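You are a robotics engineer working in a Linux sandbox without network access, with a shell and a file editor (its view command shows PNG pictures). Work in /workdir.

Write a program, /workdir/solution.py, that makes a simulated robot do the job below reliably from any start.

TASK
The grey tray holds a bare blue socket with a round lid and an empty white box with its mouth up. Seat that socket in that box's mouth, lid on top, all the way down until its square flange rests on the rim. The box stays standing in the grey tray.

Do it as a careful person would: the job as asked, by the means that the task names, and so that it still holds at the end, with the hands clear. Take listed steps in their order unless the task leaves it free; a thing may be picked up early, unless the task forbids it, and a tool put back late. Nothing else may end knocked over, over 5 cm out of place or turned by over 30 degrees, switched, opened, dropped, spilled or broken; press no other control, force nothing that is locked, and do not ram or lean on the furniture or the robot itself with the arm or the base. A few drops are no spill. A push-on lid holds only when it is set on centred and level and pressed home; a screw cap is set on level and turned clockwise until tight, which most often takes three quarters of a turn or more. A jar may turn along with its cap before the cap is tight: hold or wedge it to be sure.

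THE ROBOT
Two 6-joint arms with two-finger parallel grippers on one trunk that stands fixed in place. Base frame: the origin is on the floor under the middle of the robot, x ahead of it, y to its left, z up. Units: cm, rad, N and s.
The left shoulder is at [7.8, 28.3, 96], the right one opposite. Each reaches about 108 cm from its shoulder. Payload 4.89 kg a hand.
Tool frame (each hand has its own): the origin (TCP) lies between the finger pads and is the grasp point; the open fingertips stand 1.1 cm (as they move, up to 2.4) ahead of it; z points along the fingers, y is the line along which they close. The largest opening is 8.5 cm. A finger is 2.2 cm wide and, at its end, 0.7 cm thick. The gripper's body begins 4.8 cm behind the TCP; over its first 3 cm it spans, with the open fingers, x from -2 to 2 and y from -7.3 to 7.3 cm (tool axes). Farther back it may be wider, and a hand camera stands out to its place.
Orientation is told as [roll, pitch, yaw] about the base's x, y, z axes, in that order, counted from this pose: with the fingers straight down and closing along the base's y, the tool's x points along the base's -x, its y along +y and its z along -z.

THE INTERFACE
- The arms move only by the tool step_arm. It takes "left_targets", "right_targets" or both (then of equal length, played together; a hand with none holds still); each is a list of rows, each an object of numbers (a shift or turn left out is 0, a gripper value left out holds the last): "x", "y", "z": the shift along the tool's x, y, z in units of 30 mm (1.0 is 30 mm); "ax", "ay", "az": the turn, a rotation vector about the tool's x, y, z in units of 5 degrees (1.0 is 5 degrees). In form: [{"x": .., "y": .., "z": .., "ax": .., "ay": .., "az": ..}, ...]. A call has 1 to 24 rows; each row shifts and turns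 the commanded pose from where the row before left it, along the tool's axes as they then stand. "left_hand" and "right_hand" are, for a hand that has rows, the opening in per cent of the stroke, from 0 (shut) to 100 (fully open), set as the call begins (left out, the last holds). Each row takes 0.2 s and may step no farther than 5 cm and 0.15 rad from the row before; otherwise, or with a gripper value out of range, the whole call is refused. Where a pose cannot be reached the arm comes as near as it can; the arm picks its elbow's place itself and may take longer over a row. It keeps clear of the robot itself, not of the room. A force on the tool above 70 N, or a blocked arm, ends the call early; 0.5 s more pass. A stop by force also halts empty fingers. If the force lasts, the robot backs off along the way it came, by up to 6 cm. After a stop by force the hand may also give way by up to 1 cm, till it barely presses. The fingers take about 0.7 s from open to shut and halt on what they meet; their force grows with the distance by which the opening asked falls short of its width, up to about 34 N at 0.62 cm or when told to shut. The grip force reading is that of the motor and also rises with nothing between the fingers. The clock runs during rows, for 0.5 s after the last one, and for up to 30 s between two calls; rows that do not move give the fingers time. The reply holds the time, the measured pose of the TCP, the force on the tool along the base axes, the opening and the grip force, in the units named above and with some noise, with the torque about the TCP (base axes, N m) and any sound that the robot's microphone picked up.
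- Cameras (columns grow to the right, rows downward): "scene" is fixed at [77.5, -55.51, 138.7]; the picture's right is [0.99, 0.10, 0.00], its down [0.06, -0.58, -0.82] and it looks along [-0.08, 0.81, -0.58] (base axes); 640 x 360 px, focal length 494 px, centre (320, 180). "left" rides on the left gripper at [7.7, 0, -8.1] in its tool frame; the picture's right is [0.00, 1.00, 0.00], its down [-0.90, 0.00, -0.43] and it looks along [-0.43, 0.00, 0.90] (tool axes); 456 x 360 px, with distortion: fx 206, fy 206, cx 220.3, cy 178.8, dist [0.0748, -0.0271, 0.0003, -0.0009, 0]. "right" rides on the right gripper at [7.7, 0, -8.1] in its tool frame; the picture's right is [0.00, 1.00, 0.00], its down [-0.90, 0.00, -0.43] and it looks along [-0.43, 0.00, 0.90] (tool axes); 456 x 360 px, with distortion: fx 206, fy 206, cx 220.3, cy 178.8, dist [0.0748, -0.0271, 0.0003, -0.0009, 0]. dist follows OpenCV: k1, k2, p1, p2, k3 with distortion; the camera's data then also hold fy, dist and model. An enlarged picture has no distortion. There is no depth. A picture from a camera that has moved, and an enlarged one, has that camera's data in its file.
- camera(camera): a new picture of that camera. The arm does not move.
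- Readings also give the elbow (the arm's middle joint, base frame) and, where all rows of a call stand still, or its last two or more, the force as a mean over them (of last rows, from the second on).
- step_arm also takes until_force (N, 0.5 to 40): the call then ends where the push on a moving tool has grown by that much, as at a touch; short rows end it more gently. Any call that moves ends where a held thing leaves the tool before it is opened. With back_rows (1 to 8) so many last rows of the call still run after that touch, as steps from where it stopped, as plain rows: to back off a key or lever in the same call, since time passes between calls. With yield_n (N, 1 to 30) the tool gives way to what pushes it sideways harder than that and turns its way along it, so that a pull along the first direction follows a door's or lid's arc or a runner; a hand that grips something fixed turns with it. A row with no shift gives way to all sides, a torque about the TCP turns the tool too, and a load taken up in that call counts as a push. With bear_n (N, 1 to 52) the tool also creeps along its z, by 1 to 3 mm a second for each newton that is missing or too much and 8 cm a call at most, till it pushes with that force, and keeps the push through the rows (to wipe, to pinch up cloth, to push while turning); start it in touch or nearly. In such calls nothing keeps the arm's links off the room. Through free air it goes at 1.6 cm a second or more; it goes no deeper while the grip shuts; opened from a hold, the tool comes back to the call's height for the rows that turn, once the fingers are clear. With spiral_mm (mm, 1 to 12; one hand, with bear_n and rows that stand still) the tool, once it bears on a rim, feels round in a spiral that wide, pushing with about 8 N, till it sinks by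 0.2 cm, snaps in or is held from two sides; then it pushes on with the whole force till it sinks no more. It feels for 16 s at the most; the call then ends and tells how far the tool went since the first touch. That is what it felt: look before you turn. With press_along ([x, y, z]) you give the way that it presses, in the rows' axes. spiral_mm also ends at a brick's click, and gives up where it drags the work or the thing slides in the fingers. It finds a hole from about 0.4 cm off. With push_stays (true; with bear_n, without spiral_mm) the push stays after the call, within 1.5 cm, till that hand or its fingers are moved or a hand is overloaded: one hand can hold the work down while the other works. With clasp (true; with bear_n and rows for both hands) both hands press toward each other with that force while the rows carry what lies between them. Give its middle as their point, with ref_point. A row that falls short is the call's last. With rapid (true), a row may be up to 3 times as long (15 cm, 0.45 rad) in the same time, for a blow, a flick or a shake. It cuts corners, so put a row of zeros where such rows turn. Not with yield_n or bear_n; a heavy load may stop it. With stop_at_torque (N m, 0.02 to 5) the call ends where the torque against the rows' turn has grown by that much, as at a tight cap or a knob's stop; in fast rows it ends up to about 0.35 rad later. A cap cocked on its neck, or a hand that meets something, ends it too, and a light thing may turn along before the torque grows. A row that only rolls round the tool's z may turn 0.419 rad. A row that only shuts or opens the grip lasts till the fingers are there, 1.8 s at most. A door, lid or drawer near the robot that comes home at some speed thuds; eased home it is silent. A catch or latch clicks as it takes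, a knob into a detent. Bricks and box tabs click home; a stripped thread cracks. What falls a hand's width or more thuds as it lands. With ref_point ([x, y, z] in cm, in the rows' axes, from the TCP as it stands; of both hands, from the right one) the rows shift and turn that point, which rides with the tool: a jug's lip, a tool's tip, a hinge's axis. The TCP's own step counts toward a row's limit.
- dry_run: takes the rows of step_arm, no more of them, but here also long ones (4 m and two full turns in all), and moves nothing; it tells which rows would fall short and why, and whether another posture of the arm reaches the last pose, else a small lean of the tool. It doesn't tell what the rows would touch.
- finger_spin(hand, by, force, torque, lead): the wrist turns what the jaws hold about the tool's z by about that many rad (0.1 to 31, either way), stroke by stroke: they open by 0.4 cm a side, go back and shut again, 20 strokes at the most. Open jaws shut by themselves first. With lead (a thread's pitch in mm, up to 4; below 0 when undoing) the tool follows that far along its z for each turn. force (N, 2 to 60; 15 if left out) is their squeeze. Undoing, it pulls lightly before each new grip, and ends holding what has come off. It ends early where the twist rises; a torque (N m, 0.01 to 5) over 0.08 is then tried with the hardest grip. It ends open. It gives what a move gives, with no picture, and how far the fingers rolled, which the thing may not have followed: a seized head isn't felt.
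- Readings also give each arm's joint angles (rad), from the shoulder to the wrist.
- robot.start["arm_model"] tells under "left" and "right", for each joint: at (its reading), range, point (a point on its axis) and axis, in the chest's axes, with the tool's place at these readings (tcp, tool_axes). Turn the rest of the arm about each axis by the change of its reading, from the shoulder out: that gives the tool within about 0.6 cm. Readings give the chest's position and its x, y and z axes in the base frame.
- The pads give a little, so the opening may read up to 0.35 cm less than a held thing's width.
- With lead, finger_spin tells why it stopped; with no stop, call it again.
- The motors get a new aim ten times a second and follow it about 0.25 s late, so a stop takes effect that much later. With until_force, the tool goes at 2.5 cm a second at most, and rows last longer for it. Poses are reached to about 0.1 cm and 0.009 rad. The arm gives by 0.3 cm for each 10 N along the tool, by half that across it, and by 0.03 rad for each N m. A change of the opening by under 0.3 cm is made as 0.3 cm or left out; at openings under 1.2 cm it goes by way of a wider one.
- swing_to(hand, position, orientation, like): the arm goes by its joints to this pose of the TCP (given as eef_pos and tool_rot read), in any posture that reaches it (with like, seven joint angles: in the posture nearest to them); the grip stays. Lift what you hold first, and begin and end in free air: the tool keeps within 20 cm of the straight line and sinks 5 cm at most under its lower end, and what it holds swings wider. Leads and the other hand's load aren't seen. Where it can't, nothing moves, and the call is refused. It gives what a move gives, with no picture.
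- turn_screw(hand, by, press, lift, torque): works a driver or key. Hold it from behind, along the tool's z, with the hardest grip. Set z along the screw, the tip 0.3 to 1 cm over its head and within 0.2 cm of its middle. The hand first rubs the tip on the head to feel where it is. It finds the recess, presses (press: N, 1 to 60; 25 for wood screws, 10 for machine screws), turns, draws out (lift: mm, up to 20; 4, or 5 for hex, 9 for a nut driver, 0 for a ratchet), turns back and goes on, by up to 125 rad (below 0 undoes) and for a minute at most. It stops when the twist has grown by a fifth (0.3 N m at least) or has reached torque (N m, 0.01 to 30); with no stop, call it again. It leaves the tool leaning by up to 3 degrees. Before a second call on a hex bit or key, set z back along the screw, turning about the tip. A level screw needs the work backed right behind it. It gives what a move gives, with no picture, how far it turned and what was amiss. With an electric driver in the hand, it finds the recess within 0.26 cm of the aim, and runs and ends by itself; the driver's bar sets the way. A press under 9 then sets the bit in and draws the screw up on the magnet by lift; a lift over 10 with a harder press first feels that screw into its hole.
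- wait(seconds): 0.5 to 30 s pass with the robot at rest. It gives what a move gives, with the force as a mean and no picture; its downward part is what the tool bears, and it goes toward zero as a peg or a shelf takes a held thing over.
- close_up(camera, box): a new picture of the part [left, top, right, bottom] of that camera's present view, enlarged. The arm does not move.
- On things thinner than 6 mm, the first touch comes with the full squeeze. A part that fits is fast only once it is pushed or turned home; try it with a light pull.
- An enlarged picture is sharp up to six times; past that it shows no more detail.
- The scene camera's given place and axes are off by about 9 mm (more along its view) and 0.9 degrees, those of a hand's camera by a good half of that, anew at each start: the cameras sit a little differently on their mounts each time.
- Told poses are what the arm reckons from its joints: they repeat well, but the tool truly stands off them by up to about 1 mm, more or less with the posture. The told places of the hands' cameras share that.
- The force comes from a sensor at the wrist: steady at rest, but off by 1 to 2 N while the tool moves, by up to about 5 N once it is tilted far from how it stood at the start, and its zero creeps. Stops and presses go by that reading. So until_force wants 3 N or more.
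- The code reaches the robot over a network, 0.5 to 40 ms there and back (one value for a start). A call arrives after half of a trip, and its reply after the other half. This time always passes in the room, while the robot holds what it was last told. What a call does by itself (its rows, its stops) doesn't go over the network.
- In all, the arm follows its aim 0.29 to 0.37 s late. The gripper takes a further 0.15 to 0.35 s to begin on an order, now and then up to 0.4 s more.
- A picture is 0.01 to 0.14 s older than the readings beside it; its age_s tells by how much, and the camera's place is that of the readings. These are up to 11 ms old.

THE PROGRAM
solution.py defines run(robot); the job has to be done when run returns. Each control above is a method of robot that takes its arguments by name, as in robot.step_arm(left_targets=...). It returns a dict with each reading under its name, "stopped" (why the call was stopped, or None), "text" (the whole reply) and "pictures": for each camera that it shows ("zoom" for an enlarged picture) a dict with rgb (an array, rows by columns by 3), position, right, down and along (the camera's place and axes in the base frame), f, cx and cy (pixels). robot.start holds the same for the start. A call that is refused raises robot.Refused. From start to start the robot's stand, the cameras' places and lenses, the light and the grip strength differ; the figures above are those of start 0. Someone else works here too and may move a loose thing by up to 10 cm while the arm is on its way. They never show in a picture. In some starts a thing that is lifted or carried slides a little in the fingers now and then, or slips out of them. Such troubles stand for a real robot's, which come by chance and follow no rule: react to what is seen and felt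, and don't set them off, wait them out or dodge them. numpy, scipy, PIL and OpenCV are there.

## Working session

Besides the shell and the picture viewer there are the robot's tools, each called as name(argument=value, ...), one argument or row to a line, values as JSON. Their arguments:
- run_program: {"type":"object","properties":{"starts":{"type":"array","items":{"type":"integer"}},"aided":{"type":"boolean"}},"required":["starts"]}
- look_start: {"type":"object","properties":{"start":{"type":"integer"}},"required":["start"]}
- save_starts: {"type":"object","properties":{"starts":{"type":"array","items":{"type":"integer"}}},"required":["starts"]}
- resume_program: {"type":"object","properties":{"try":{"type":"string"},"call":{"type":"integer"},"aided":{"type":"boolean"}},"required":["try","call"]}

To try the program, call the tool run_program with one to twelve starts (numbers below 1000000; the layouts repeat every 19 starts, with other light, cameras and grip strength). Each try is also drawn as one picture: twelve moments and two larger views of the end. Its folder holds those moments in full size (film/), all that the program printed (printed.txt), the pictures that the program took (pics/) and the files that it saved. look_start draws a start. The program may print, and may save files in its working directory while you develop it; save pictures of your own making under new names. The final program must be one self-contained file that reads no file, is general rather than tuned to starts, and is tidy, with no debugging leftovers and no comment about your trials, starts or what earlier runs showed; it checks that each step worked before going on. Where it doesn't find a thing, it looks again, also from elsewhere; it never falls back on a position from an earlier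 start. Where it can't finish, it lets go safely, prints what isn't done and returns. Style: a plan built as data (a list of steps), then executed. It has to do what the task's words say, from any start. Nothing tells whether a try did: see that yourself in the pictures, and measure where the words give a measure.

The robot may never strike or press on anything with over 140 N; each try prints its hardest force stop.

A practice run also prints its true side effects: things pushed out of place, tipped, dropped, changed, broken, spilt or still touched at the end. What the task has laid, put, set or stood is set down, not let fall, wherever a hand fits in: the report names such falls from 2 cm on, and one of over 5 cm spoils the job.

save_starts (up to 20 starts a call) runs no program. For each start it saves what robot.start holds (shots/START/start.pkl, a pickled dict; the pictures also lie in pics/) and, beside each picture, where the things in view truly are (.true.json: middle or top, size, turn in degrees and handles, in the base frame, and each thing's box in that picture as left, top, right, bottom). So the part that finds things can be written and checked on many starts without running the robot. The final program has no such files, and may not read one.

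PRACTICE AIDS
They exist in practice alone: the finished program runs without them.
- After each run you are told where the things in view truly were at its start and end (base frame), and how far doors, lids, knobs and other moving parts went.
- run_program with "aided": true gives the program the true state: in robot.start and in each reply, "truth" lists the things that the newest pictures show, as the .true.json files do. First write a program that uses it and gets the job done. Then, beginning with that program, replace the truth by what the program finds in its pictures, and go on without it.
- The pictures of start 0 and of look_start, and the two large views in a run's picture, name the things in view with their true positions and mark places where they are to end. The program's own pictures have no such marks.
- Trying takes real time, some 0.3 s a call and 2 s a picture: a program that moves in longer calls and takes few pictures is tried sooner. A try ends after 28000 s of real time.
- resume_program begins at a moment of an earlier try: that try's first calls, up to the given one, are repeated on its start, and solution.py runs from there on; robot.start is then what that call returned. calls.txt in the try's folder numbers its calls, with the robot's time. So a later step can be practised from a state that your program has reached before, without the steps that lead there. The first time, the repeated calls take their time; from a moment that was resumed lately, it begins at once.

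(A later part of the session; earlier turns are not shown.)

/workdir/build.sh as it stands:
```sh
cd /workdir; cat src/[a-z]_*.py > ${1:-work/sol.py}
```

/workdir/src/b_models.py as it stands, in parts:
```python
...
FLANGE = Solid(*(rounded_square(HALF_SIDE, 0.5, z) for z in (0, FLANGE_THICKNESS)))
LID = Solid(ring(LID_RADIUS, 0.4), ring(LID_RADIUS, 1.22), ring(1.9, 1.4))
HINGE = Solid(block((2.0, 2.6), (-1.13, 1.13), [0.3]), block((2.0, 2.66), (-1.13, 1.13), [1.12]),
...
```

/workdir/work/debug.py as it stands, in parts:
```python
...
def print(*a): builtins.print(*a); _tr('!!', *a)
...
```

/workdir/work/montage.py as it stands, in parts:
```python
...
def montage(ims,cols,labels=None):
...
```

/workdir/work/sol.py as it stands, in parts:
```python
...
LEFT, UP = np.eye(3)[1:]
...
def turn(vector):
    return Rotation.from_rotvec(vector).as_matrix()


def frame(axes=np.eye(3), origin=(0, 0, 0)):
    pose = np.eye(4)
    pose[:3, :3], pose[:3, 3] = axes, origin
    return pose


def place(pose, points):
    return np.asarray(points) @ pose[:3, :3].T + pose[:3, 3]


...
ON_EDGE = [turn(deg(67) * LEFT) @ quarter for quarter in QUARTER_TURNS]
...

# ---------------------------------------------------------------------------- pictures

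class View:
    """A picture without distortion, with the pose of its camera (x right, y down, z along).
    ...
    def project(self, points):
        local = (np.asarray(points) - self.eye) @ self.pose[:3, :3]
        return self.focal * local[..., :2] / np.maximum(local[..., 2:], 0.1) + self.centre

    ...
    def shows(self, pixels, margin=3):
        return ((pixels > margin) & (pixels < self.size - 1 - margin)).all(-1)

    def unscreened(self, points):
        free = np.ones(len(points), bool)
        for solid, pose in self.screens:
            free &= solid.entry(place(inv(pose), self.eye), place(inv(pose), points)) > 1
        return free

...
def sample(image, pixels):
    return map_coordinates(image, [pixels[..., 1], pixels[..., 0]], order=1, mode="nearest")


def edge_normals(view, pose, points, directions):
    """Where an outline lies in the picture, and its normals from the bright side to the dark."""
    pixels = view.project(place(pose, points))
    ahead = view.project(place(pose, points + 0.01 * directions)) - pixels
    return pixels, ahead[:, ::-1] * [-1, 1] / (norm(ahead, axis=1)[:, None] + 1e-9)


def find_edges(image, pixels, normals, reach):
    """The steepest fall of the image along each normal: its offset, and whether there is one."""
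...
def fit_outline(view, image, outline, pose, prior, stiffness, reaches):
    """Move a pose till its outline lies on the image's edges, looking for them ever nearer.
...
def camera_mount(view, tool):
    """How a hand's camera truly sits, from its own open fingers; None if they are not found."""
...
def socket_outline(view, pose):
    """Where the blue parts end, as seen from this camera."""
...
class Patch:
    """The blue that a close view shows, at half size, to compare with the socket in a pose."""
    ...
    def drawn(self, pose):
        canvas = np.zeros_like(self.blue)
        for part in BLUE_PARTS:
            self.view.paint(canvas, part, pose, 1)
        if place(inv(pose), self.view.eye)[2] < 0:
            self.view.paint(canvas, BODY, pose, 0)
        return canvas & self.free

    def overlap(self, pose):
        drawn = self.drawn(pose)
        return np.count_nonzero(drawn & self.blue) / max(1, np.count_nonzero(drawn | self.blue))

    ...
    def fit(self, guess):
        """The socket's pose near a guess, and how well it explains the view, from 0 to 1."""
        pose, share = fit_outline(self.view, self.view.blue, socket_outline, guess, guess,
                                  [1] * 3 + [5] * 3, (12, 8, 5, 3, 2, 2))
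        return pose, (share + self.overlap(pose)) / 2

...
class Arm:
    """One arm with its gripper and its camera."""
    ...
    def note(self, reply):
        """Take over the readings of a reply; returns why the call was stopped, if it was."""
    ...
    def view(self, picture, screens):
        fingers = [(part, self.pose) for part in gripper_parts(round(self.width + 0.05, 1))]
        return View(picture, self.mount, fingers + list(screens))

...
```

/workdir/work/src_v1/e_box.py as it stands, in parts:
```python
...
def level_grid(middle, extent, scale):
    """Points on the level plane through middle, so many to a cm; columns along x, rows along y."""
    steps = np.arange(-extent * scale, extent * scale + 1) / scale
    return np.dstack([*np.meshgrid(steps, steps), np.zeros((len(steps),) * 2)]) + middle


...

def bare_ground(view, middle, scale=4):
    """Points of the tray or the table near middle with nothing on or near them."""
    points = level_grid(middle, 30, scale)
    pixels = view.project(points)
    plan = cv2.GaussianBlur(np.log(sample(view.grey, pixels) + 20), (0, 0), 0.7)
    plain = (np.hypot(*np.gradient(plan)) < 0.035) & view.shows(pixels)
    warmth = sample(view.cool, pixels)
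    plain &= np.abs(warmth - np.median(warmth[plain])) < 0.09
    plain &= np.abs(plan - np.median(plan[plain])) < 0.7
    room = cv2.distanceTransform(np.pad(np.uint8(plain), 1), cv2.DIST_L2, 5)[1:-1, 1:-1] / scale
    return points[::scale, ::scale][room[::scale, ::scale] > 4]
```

View /workdir/runs/013_start47/film.png

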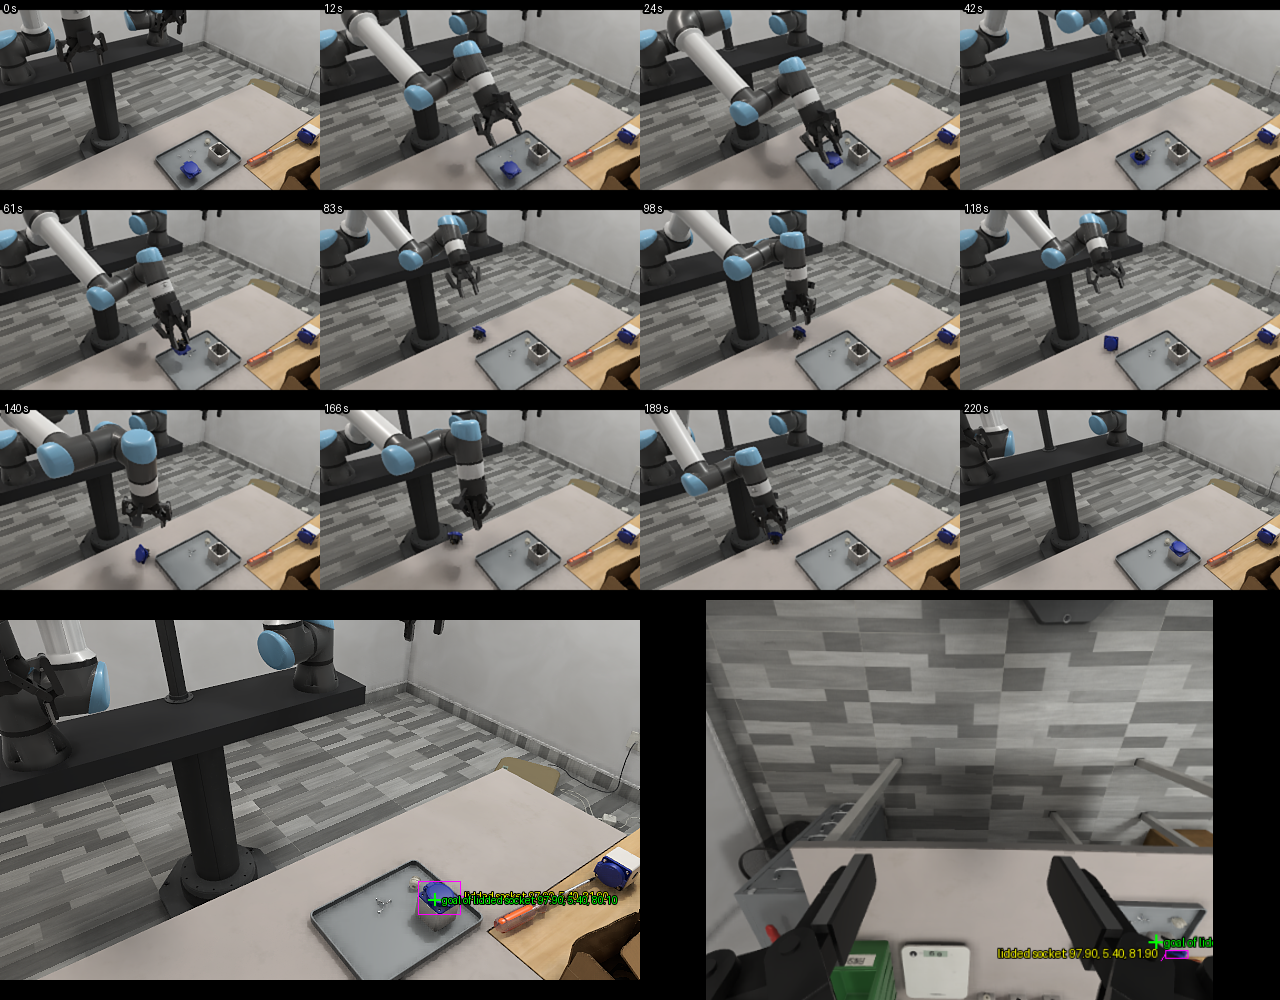

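```bash
cd /workdir && f(){ grep -v -e 'wait' -e outline  -e 'camera {' runs/$1/trace.txt | cut -c1-170; }; f 013_start52 | sed -n '/dropped/,$p' | sed -n '/grip the socket/,$p' | grep -v -e swing -e best -e "right_hand" | head -64; ls runs/013_start52/pics | head -80 | tr '\n' ' '; cat work/montage.py
```

```text
== grip the socket (0.0s) S [95.57 -6.05 80.58] yaw 14.0 tilt 67.2 B [97.99  5.33 82.51] yaw -0.1 tilt 0.0
   55 close_up {'camera': 'right', 'box': [134, 150, 305, 285]} 
      fit 0.74 [95.72 -5.97 80.58] yaw 14.5 tilt 67.5
      fit 0.60 [94.39 -6.31 81.04] yaw 14.8 tilt 66.8
   56 step_arm right 6 {} t 75.1 [94.81, -6.22, 87.16] w 5.01 F [-0.7, 0.5, -2.5] 
   57 close_up {'camera': 'right', 'box': [136, 151, 304, 284]} 
      fit 0.79 [95.63 -5.96 85.33] yaw 14.4 tilt 67.4
      fit 0.61 [94.35 -6.3  85.78] yaw 15.1 tilt 66.3
== lift the socket (1.0s) S [95.63 -5.96 85.33] yaw 14.4 tilt 67.4 B [97.99  5.33 82.51] yaw -0.1 tilt 0.0
== check the box (0.0s) S [95.63 -5.96 85.33] yaw 14.4 tilt 67.4 B [97.99  5.33 82.51] yaw -0.1 tilt 0.0
   58 step_arm right 12 {} t 79.0 [77.92, -5.19, 87.14] w 5.01 F [-0.5, -0.7, -2.1] 
   59 close_up {'camera': 'right', 'box': [136, 151, 305, 284]} 
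      fit 0.70 [78.74 -5.42 85.33] yaw -14.9 tilt 66.6
      fit 0.70 [78.74 -5.42 85.33] yaw -14.9 tilt 66.6
== carry the socket (0.6s) S [95.63 -5.96 85.33] yaw 14.4 tilt 67.4 B [97.99  5.33 82.51] yaw -0.1 tilt 0.0
!! carry the socket: the socket is not seen as it was gripped
   61 step_arm right 12 {} t 84.3 [94.83, -6.35, 87.13] w 5.01 F [-1.4, -0.4, -1.3] 
   62 step_arm right 19 {'until_force': 4} t 88.7 [94.86, -6.17, 82.43] w 5.01 F [-0.5, -0.5, 0.3] stopped in row 19 (right hand): the force on the tool changed by as muc
   64 step_arm right 8 {} t 93.0 [93.55, -6.57, 92.29] w 6.2 F [-0.5, -0.3, -0.9] 
   69 close_up {'camera': 'right', 'box': [161, 110, 272, 198]} 
      fit 0.54 [105.66  -8.08  63.22] yaw -90.9 tilt 49.5
      fit 0.84 [96.35 -6.18 79.5 ] yaw 0.4 tilt 65.3
      fit 0.76 [99.02 -6.27 74.83] yaw -76.2 tilt 56.6
   73 close_up {'camera': 'right', 'box': [172, 111, 262, 182]} 
      fit 0.53 [108.96  -8.64  59.14] yaw -92.3 tilt 47.4
      fit 0.81 [96.49 -6.02 79.29] yaw -175.4 tilt 63.9
      fit 0.71 [98.41 -6.66 76.34] yaw 83.4 tilt 60.2
   74 close_up {'camera': 'right', 'box': [201, 0, 266, 51]} 
   78 close_up {'camera': 'right', 'box': [183, 110, 254, 166]} 
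      fit 0.49 [113.62  -9.21  54.13] yaw 81.3 tilt 44.6
      fit 0.78 [97.28 -6.1  78.22] yaw -176.2 tilt 63.2
      fit 0.68 [102.28  -6.87  70.82] yaw -72.8 tilt 53.8
   79 close_up {'camera': 'right', 'box': [204, 0, 258, 42]} 
   80 close_up {'camera': 'right', 'box': [244, 0, 297, 42]} 
   84 close_up {'camera': 'right', 'box': [101, 123, 184, 188]} 
      fit 0.48 [111.15  -0.37  57.43] yaw 130.4 tilt 42.5
      fit 0.92 [95.71 -6.04 80.5 ] yaw 13.9 tilt 66.8
== find the socket (14.7s) S [95.71 -6.04 80.5 ] yaw 13.9 tilt 66.8 B [97.99  5.33 82.51] yaw -0.1 tilt 0.0
   85 close_up {'camera': 'right', 'box': [31, 137, 95, 188]} 
== find the box (0.3s) S [95.71 -6.04 80.5 ] yaw 13.9 tilt 66.8 B [98.01  5.31 82.51] yaw -0.1 tilt 0.0
== choose a grip (0.8s) S [95.71 -6.04 80.5 ] yaw 13.9 tilt 66.8 B [98.01  5.31 82.51] yaw -0.1 tilt 0.0
   transfer right 5.15 6.15 cost 2.0 to [78.86 -5.36 80.68] yaw -15.0 tilt 67.0 [array([11.07, -0.  , 92.65]), array([21.84,  0.56, 93.97])] z [ 0.66  0.17 -0.73] [ 0.66 
   92 step_arm right 6 {} t 133.6 [92.14, -6.89, 84.39] w 6.2 F [-1.2, 0.0, -1.5] 
   93 close_up {'camera': 'right', 'box': [151, 135, 287, 243]} 
      fit 0.94 [95.68 -5.94 80.61] yaw 14.5 tilt 67.2
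== approach the socket (0.1s) S [95.68 -5.94 80.61] yaw 14.5 tilt 67.2 B [98.01  5.31 82.51] yaw -0.1 tilt 0.0
   94 step_arm right 3 {} t 135.1 [92.14, -6.92, 84.56] w 6.2 F [-1.9, -0.5, -1.3] 
   95 step_arm right 10 {'until_force': 8} t 137.8 [94.41, -6.24, 81.97] w 6.2 F [-1.2, 0.4, -1.2] 
== reach round the socket (0.0s) S [95.68 -5.94 80.61] yaw 14.5 tilt 67.2 B [98.01  5.31 82.51] yaw -0.1 tilt 0.0
== grip the socket (0.0s) S [95.68 -5.94 80.61] yaw 14.5 tilt 67.2 B [98.01  5.31 82.51] yaw -0.1 tilt 0.0
   97 close_up {'camera': 'right', 'box': [134, 150, 305, 285]} 
      fit 0.73 [95.67 -5.86 80.61] yaw 15.5 tilt 67.2
      fit 0.73 [95.68 -5.86 80.61] yaw 15.2 tilt 67.1
   98 step_arm right 6 {} t 142.2 [94.4, -6.23, 86.72] w 5.01 F [-1.0, 0.1, -1.6] 
   99 close_up {'camera': 'right', 'box': [136, 151, 306, 285]} 
      fit 0.77 [95.67 -5.87 85.37] yaw 15.4 tilt 67.2
      fit 0.77 [95.66 -5.87 85.37] yaw 15.4 tilt 67.2
== lift the socket (1.1s) S [95.66 -5.87 85.37] yaw 15.4 tilt 67.2 B [98.01  5.31 82.51] yaw -0.1 tilt 0.0
== check the box (0.0s) S [95.66 -5.87 85.37] yaw 15.4 tilt 67.2 B [98.01  5.31 82.51] yaw -0.1 tilt 0.0
   100 step_arm right 12 {} t 146.0 [77.59, -5.02, 86.8] w 5.01 F [0.4, -0.5, -2.4] 
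   101 close_up {'camera': 'right', 'box': [135, 151, 306, 286]} 
      fit 0.76 [78.88 -5.38 85.44] yaw -15.4 tilt 67.1
      fit 0.76 [78.88 -5.38 85.44] yaw -15.4 tilt 67.1
== carry the socket (0.6s) S [78.88 -5.38 85.44] yaw -15.4 tilt 67.1 B [98.01  5.31 82.51] yaw -0.1 tilt 0.0
000_left.json 000_left.png 000_right.json 000_right.png 000_scene.json 000_scene.png 001_scene.json 001_scene.png 007_zoom.json 007_zoom.png 008_right.json 008_right.png 009_zoom.json 009_zoom.png 010_zoom.json 010_zoom.png 016_zoom.json 016_zoom.png 022_right.json 022_right.png 023_zoom.json 023_zoom.png 024_zoom.json 024_zoom.png 031_zoom.json 031_zoom.png 036_zoom.json 036_zoom.png 038_zoom.json 038_zoom.png 049_right.json 049_right.png 050_zoom.json 050_zoom.png 052_zoom.json 052_zoom.png 055_right.json 055_right.png 061_zoom.json 061_zoom.png 066_zoom.json 066_zoom.png 069_zoom.json 069_zoom.png 071_zoom.json 071_zoom.png 083_right.json 083_right.png 084_zoom.json 084_zoom.png 088_right.json 088_right.png 089_zoom.json 089_zoom.png 090_zoom.json 090_zoom.png 094_right.json 094_right.png 095_zoom.json 095_zoom.png 096_zoom.json 096_zoom.png 097_zoom.json 097_zoom.png 101_right.json 101_right.png 102_zoom.json 102_zoom.png 103_zoom.json 103_zoom.png 106_right.json 106_right.png 112_zoom.json 112_zoom.png 117_zoom.json 117_zoom.png 119_zoom.json 119_zoom.png 122_zoom.json 122_zoom.png import sys,cv2,numpy as np
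def montage(ims,cols,labels=None):
    h=max(i.shape[0] for i in ims); w=max(i.shape[1] for i in ims)
    rows=(len(ims)+cols-1)//cols
    M=np.zeros((rows*h,cols*w,3),np.uint8)
    for k,i in enumerate(ims):
        i=i.copy()
        if labels: cv2.putText(i,str(labels[k]),(4,16),0,0.55,(0,255,255),1,cv2.LINE_AA)
        M[k//cols*h:k//cols*h+i.shape[0],k%cols*w:k%cols*w+i.shape[1]]=i
    return M
if __name__=='__main__':
    out=sys.argv[1]; cols=int(sys.argv[2]); fs=sys.argv[3:]
    cv2.imwrite(out,montage([cv2.imread(f) for f in fs],cols,[f[-28:] for f in fs]))
```

```bash
cd /workdir && cat >> work/debug.py <<'E'
_fitp = Patch.fit
_views = []
def _spyfit(self, guess):
    pose, q = _fitp(self, guess)
    if not _views or _views[-1][0] is not self: _views.append([self, pose, q])
    elif q > _views[-1][2]: _views[-1][1:] = pose, q
    return pose, q
Patch.fit = _spyfit
_run2 = run
def run(robot):
    try: _run2(robot)
    finally:
        pickle.dump([(p.view.__dict__ | dict(rgb=np.uint8(p.view.rgb), grey=None, blue=None, is_blue=None, cool=None, screens=[(s.corners, T) for s, T in p.view.screens]), pose, q) for p, pose, q in _views[:80]], open('fits.pkl', 'wb'))
E
cd runs/013_start52/pics && python3 ../../../work/montage.py ../../../work/m.png 3 061_zoom.png 066_zoom.png 071_zoom.png 084_zoom.png 102_zoom.png ../../013_start48/pics/$(ls ../../013_start48/pics | grep zoom.png | sed -n 8p)
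```

```text
(no output)
```

View /workdir/work/m.png

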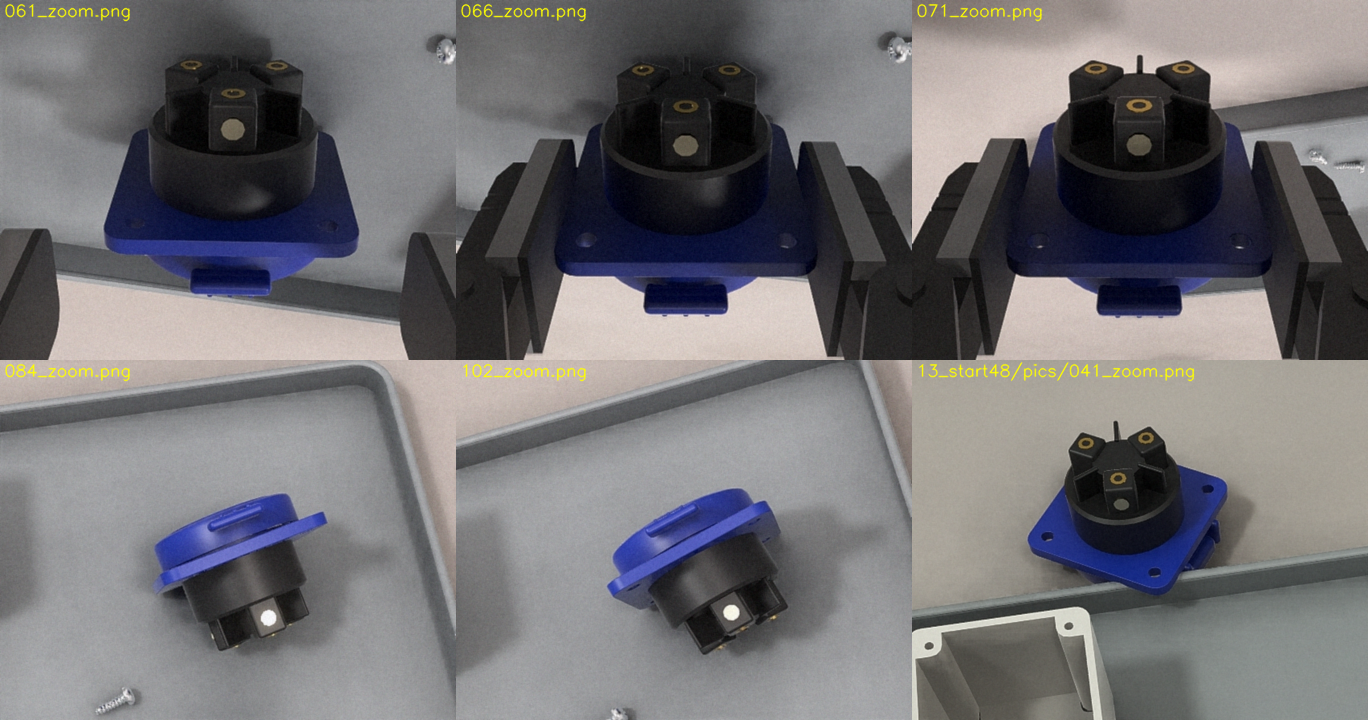

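```bash
cd /workdir && cat > work/t_low.py <<'E'
import sys,pickle,json; sys.path.insert(0,'work')
from sol import *
from montage import montage
np.set_printoptions(precision=2,suppress=True,linewidth=200)
def pic(f):
    d=json.load(open(f+'.json')); d['rgb']=cv2.imread(f+'.png')[...,::-1]
    return {k:(np.array(v) if isinstance(v,list) else v) for k,v in d.items()}
def draw(P,pose):
    v=P.view; im=np.uint8(np.clip(v.rgb[...,::-1]*1.5,0,255)).copy()
    dr=P.drawn(pose); big=lambda a:cv2.resize(np.uint8(a),None,fx=2,fy=2,interpolation=0)>0
    im[big(dr&~P.blue&1)]=(0,0,255); im[big(P.blue&~dr&1)]=(0,255,0)
    pts,dirs=socket_outline(v,pose); px,n=edge_normals(v,pose,pts,dirs); off,found=find_edges(v.blue,px,n,2)
    vis=v.unscreened(place(pose,pts))
    for p,ok,s in zip(px,found&(abs(off)<1.5),vis):
        if s: cv2.circle(im,tuple(np.int32(p+.5)),1,(0,255,255) if ok else (255,0,255),-1)
    return im
if __name__=='__main__':
    s,log=pickle.load(open('runs/013_start52/log.pkl','rb')); ims=[];lab=[]
    class R: start=s
    arm=Arm(R,'right'); last=s
    for k,(n,kw,r) in enumerate(log,1):
        if 'time_s' in r: arm.note(r)
        if n=='close_up' and arm.mount is None: arm.mount=camera_mount(View(r['pictures']['zoom']),arm.pose)
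        if k in (55,59,69,73,84,97):
            v=arm.view(r['pictures']['zoom'],()); P=Patch(v)
            g={55:(95.57,-6.05,80.58),59:(78.74,-5.42,85.33)}.get(k,(95.7,-6,80.55)); yaw=-15 if k==59 else 14
            pose,q=max((P.fit(frame(turn(deg(yaw)*UP)@l,g)) for l in ON_EDGE),key=lambda f:f[1])
            ims.append(draw(P,pose)); lab.append('%d q%.2f ov%.2f %s'%(k,q,P.overlap(pose),pose[:3,3]))
    cv2.imwrite('work/m.png',montage(ims,3,lab))
E
sh build.sh; python3 work/t_low.py
```

```text
(no output)
```

View /workdir/work/m.png

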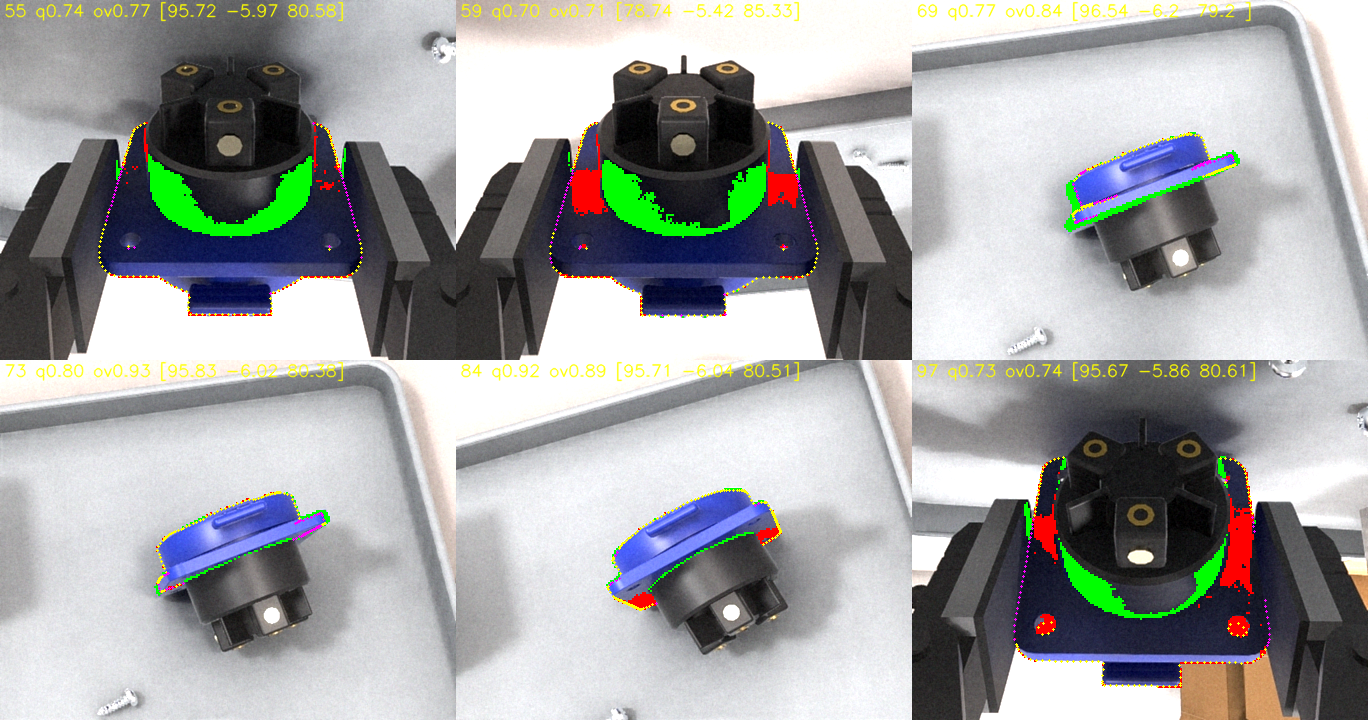

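```bash
cd /workdir && cat > work/t_low2.py <<'E'
from t_low import *
s,log=pickle.load(open('runs/013_start52/log.pkl','rb')); ims=[];lab=[]
class R: start=s
arm=Arm(R,'right')
for k,(n,kw,r) in enumerate(log,1):
    if 'time_s' in r: arm.note(r)
    if n=='close_up' and arm.mount is None: arm.mount=camera_mount(View(r['pictures']['zoom']),arm.pose)
    if k in (69,73):
        v=arm.view(r['pictures']['zoom'],()); P=Patch(v)
        for l in ON_EDGE:
            g=frame(turn(deg(14)*UP)@l,(95.7,-6.04,80.5)); print(k,'ov',P.overlap(g),g[:3,0],place(inv(g),v.eye),P.fit(g)[1])
        g=max((frame(turn(deg(14)*UP)@l,(95.7,-6.04,80.5)) for l in ON_EDGE),key=P.overlap)
        for reaches in ((),(2,),(12,)):
            p=fit_outline(v,v.blue,socket_outline,g,g,[1]*3+[5]*3,reaches)[0] if reaches else g
            ims.append(draw(P,p)); lab.append('%s %s'%(reaches,p[:3,3]))
cv2.imwrite('work/m.png',montage(ims,3,lab))
E
PYTHONPATH=work python3 work/t_low2.py
```

```text
Traceback (most recent call last):
  File "/workdir/work/t_low2.py", line 1, in <module>
    from t_low import *
  File "/workdir/work/t_low.py", line 2, in <module>
    from sol import *
  File "/workdir/work/sol.py", line 14, in <module>
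    import cv2
ModuleNotFoundError: No module named 'cv2'
```

View /workdir/work/m.png

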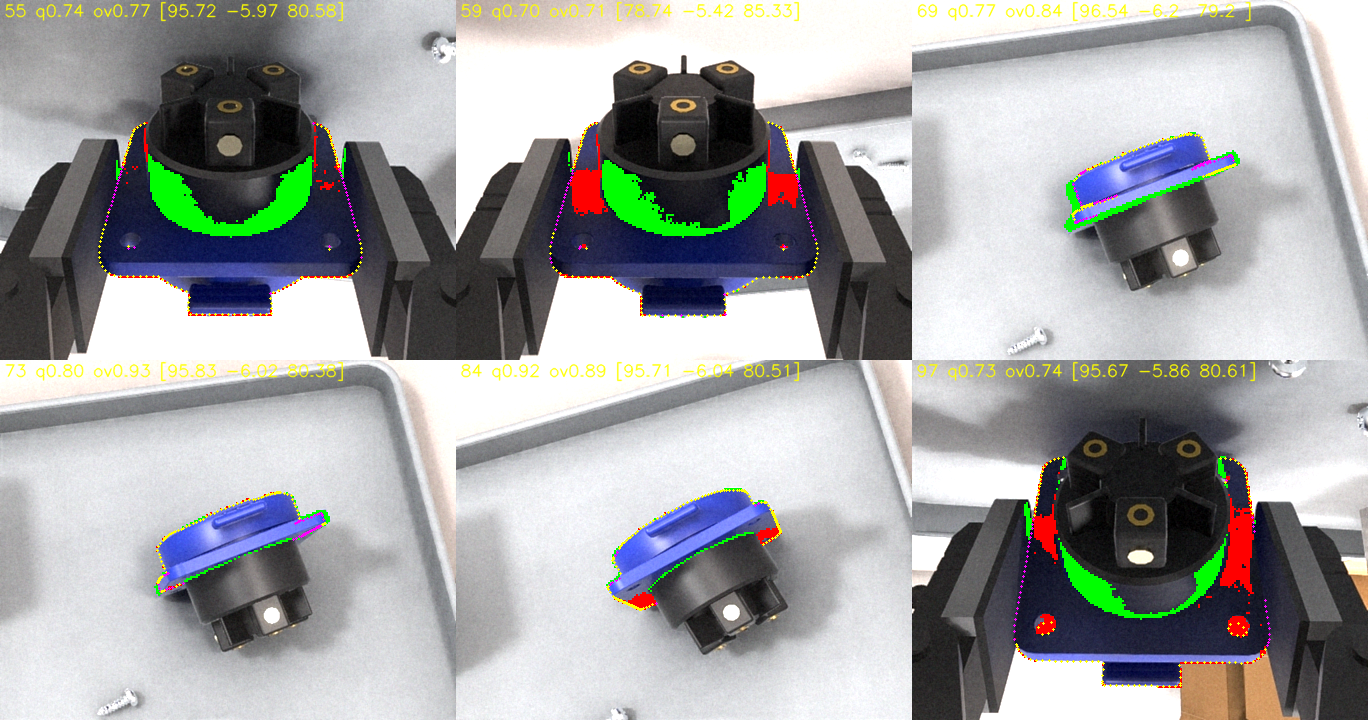

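```bash
cd /workdir && python3 work/t_low2.py
```

```text
69 ov 0.9180327868852459 [ 0.38  0.09 -0.92] [-25.6    4.51  -0.98] 0.7561915360121638
69 ov 0.8493816254416962 [-0.24  0.97 -0.  ] [ 4.51 25.6  -0.98] 0.6890558912762978
69 ov 0.9122137404580153 [-0.38 -0.09  0.92] [25.6  -4.51 -0.98] 0.772000965374037
69 ov 0.8388791593695272 [ 0.24 -0.97  0.  ] [ -4.51 -25.6   -0.98] 0.7486752595775152
73 ov 0.9161904761904762 [ 0.38  0.09 -0.92] [-31.58   6.14  -2.4 ] 0.777470129952557
73 ov 0.8332615252046531 [-0.24  0.97 -0.  ] [ 6.14 31.58 -2.4 ] 0.6655093824699267
73 ov 0.8973880597014925 [-0.38 -0.09  0.92] [31.58 -6.14 -2.4 ] 0.8001142923279466
73 ov 0.8389756944444444 [ 0.24 -0.97  0.  ] [ -6.14 -31.58  -2.4 ] 0.7136907985797677
```

View /workdir/work/m.png

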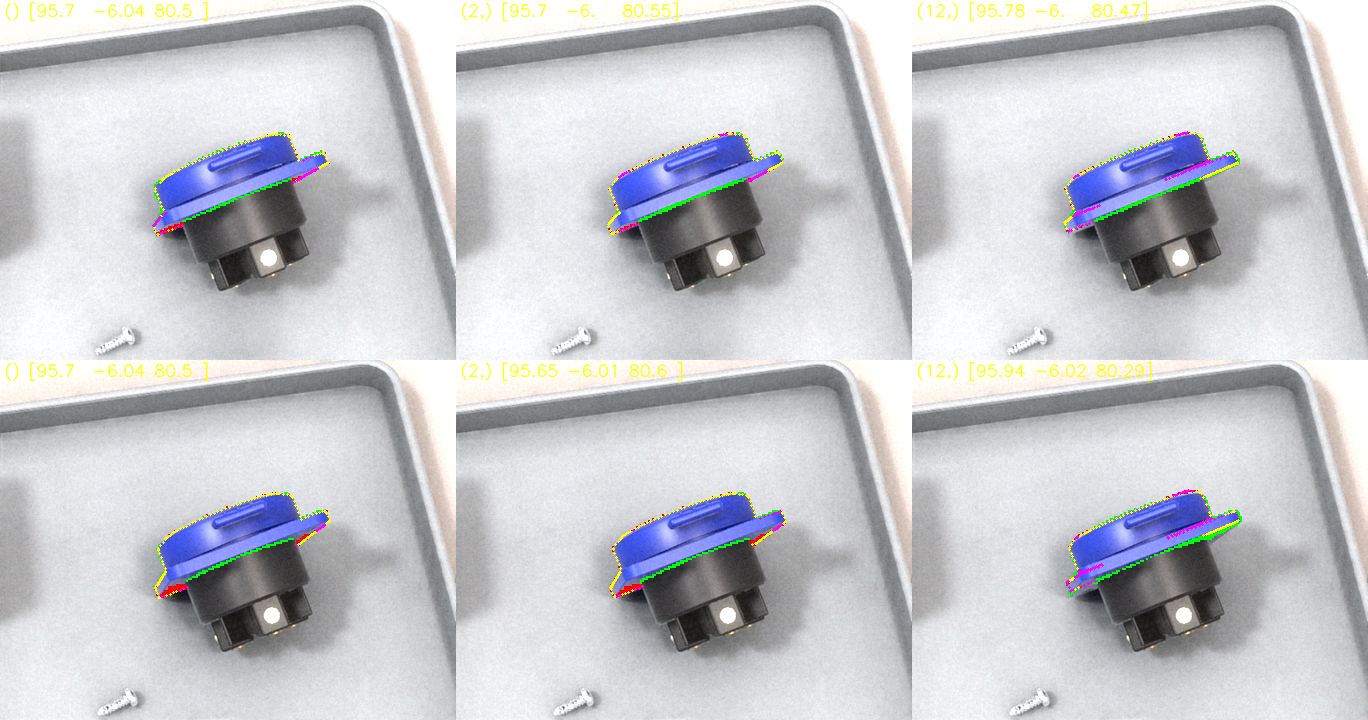

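```bash
cd /workdir && sed -i 's/LID = Solid(ring(LID_RADIUS, 0.4)/LID = Solid(ring(LID_RADIUS, 0.2)/' src/b_models.py && python3 - <<'E'
s=open('/workdir/src/e_box.py').read()
a=s.index("def bare_ground")
s=s[:a]+'''def bare_ground(view, middle, scale=4):
    """Points of the tray or the table with nothing on or near them, and the room round each."""
    points = level_grid(middle, 32, scale)
    pixels = view.project(points)
    plan = cv2.GaussianBlur(np.log(sample(view.grey, pixels) + 20), (0, 0), 0.7)
    plain = (np.hypot(*np.gradient(plan)) < 0.035) & view.shows(pixels)
    warmth = sample(view.cool, pixels)
    plain &= np.abs(warmth - np.median(warmth[plain])) < 0.09
    plain &= np.abs(plan - np.median(plan[plain])) < 0.7
    room = cv2.distanceTransform(np.pad(np.uint8(plain), 1), cv2.DIST_L2, 5)[1:-1, 1:-1] / scale
    return points[room > 4], room[room > 4]
'''
open('/workdir/src/e_box.py','w').write(s)
E
sh build.sh; python3 work/t_low2.py; cat > work/t_ground.py <<'E'
from t_low import *
import glob
ims=[];lab=[]
for d in sum([glob.glob('runs/%s*'%p) for p in sys.argv[1:]],[]):
    s,log=pickle.load(open(d+'/log.pkl','rb'))
    class R: start=s
    arms={x:Arm(R,x) for x in ('right','left')}
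    for k,(n,kw,r) in enumerate(log,1):
        if isinstance(r,str): continue
        if 'time_s' in r: [a.note(r) for a in arms.values()]
        if n=='camera' and kw['camera']!='scene' and arms[kw['camera']].pose[2,3]>104.5 and k>12:
            a=arms[kw['camera']]; v=View(r['pictures'][a.side]); mid=a.pose[:3,3]+22*a.pose[:3,2]*[1,1,0]/.743; mid[2]=78.3
            G,room=bare_ground(v,mid); im=np.uint8(v.rgb[...,::-1]).copy()
            for p,q in zip(v.project(G),room): im[int(p[1]),int(p[0])]=(0,255,0) if q>8 else (0,200,255)
            ims.append(im); lab.append(d[5:]+' '+a.side); break
cv2.imwrite('work/m.png',montage(ims[:9],3,lab))
E
python3 work/t_ground.py 013
```

```text
69 ov 0.9180327868852459 [ 0.38  0.09 -0.92] [-25.6    4.51  -0.98] 0.8693542210201297
69 ov 0.8493816254416962 [-0.24  0.97 -0.  ] [ 4.51 25.6  -0.98] 0.7156828593746701
69 ov 0.9122137404580153 [-0.38 -0.09  0.92] [25.6  -4.51 -0.98] 0.878582068900547
69 ov 0.8388791593695272 [ 0.24 -0.97  0.  ] [ -4.51 -25.6   -0.98] 0.751497277676951
73 ov 0.9161904761904762 [ 0.38  0.09 -0.92] [-31.58   6.14  -2.4 ] 0.8518999950196724
73 ov 0.8332615252046531 [-0.24  0.97 -0.  ] [ 6.14 31.58 -2.4 ] 0.6755361050328228
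73 ov 0.8973880597014925 [-0.38 -0.09  0.92] [31.58 -6.14 -2.4 ] 0.8147008194912386
73 ov 0.8389756944444444 [ 0.24 -0.97  0.  ] [ -6.14 -31.58  -2.4 ] 0.7108080565879391
```

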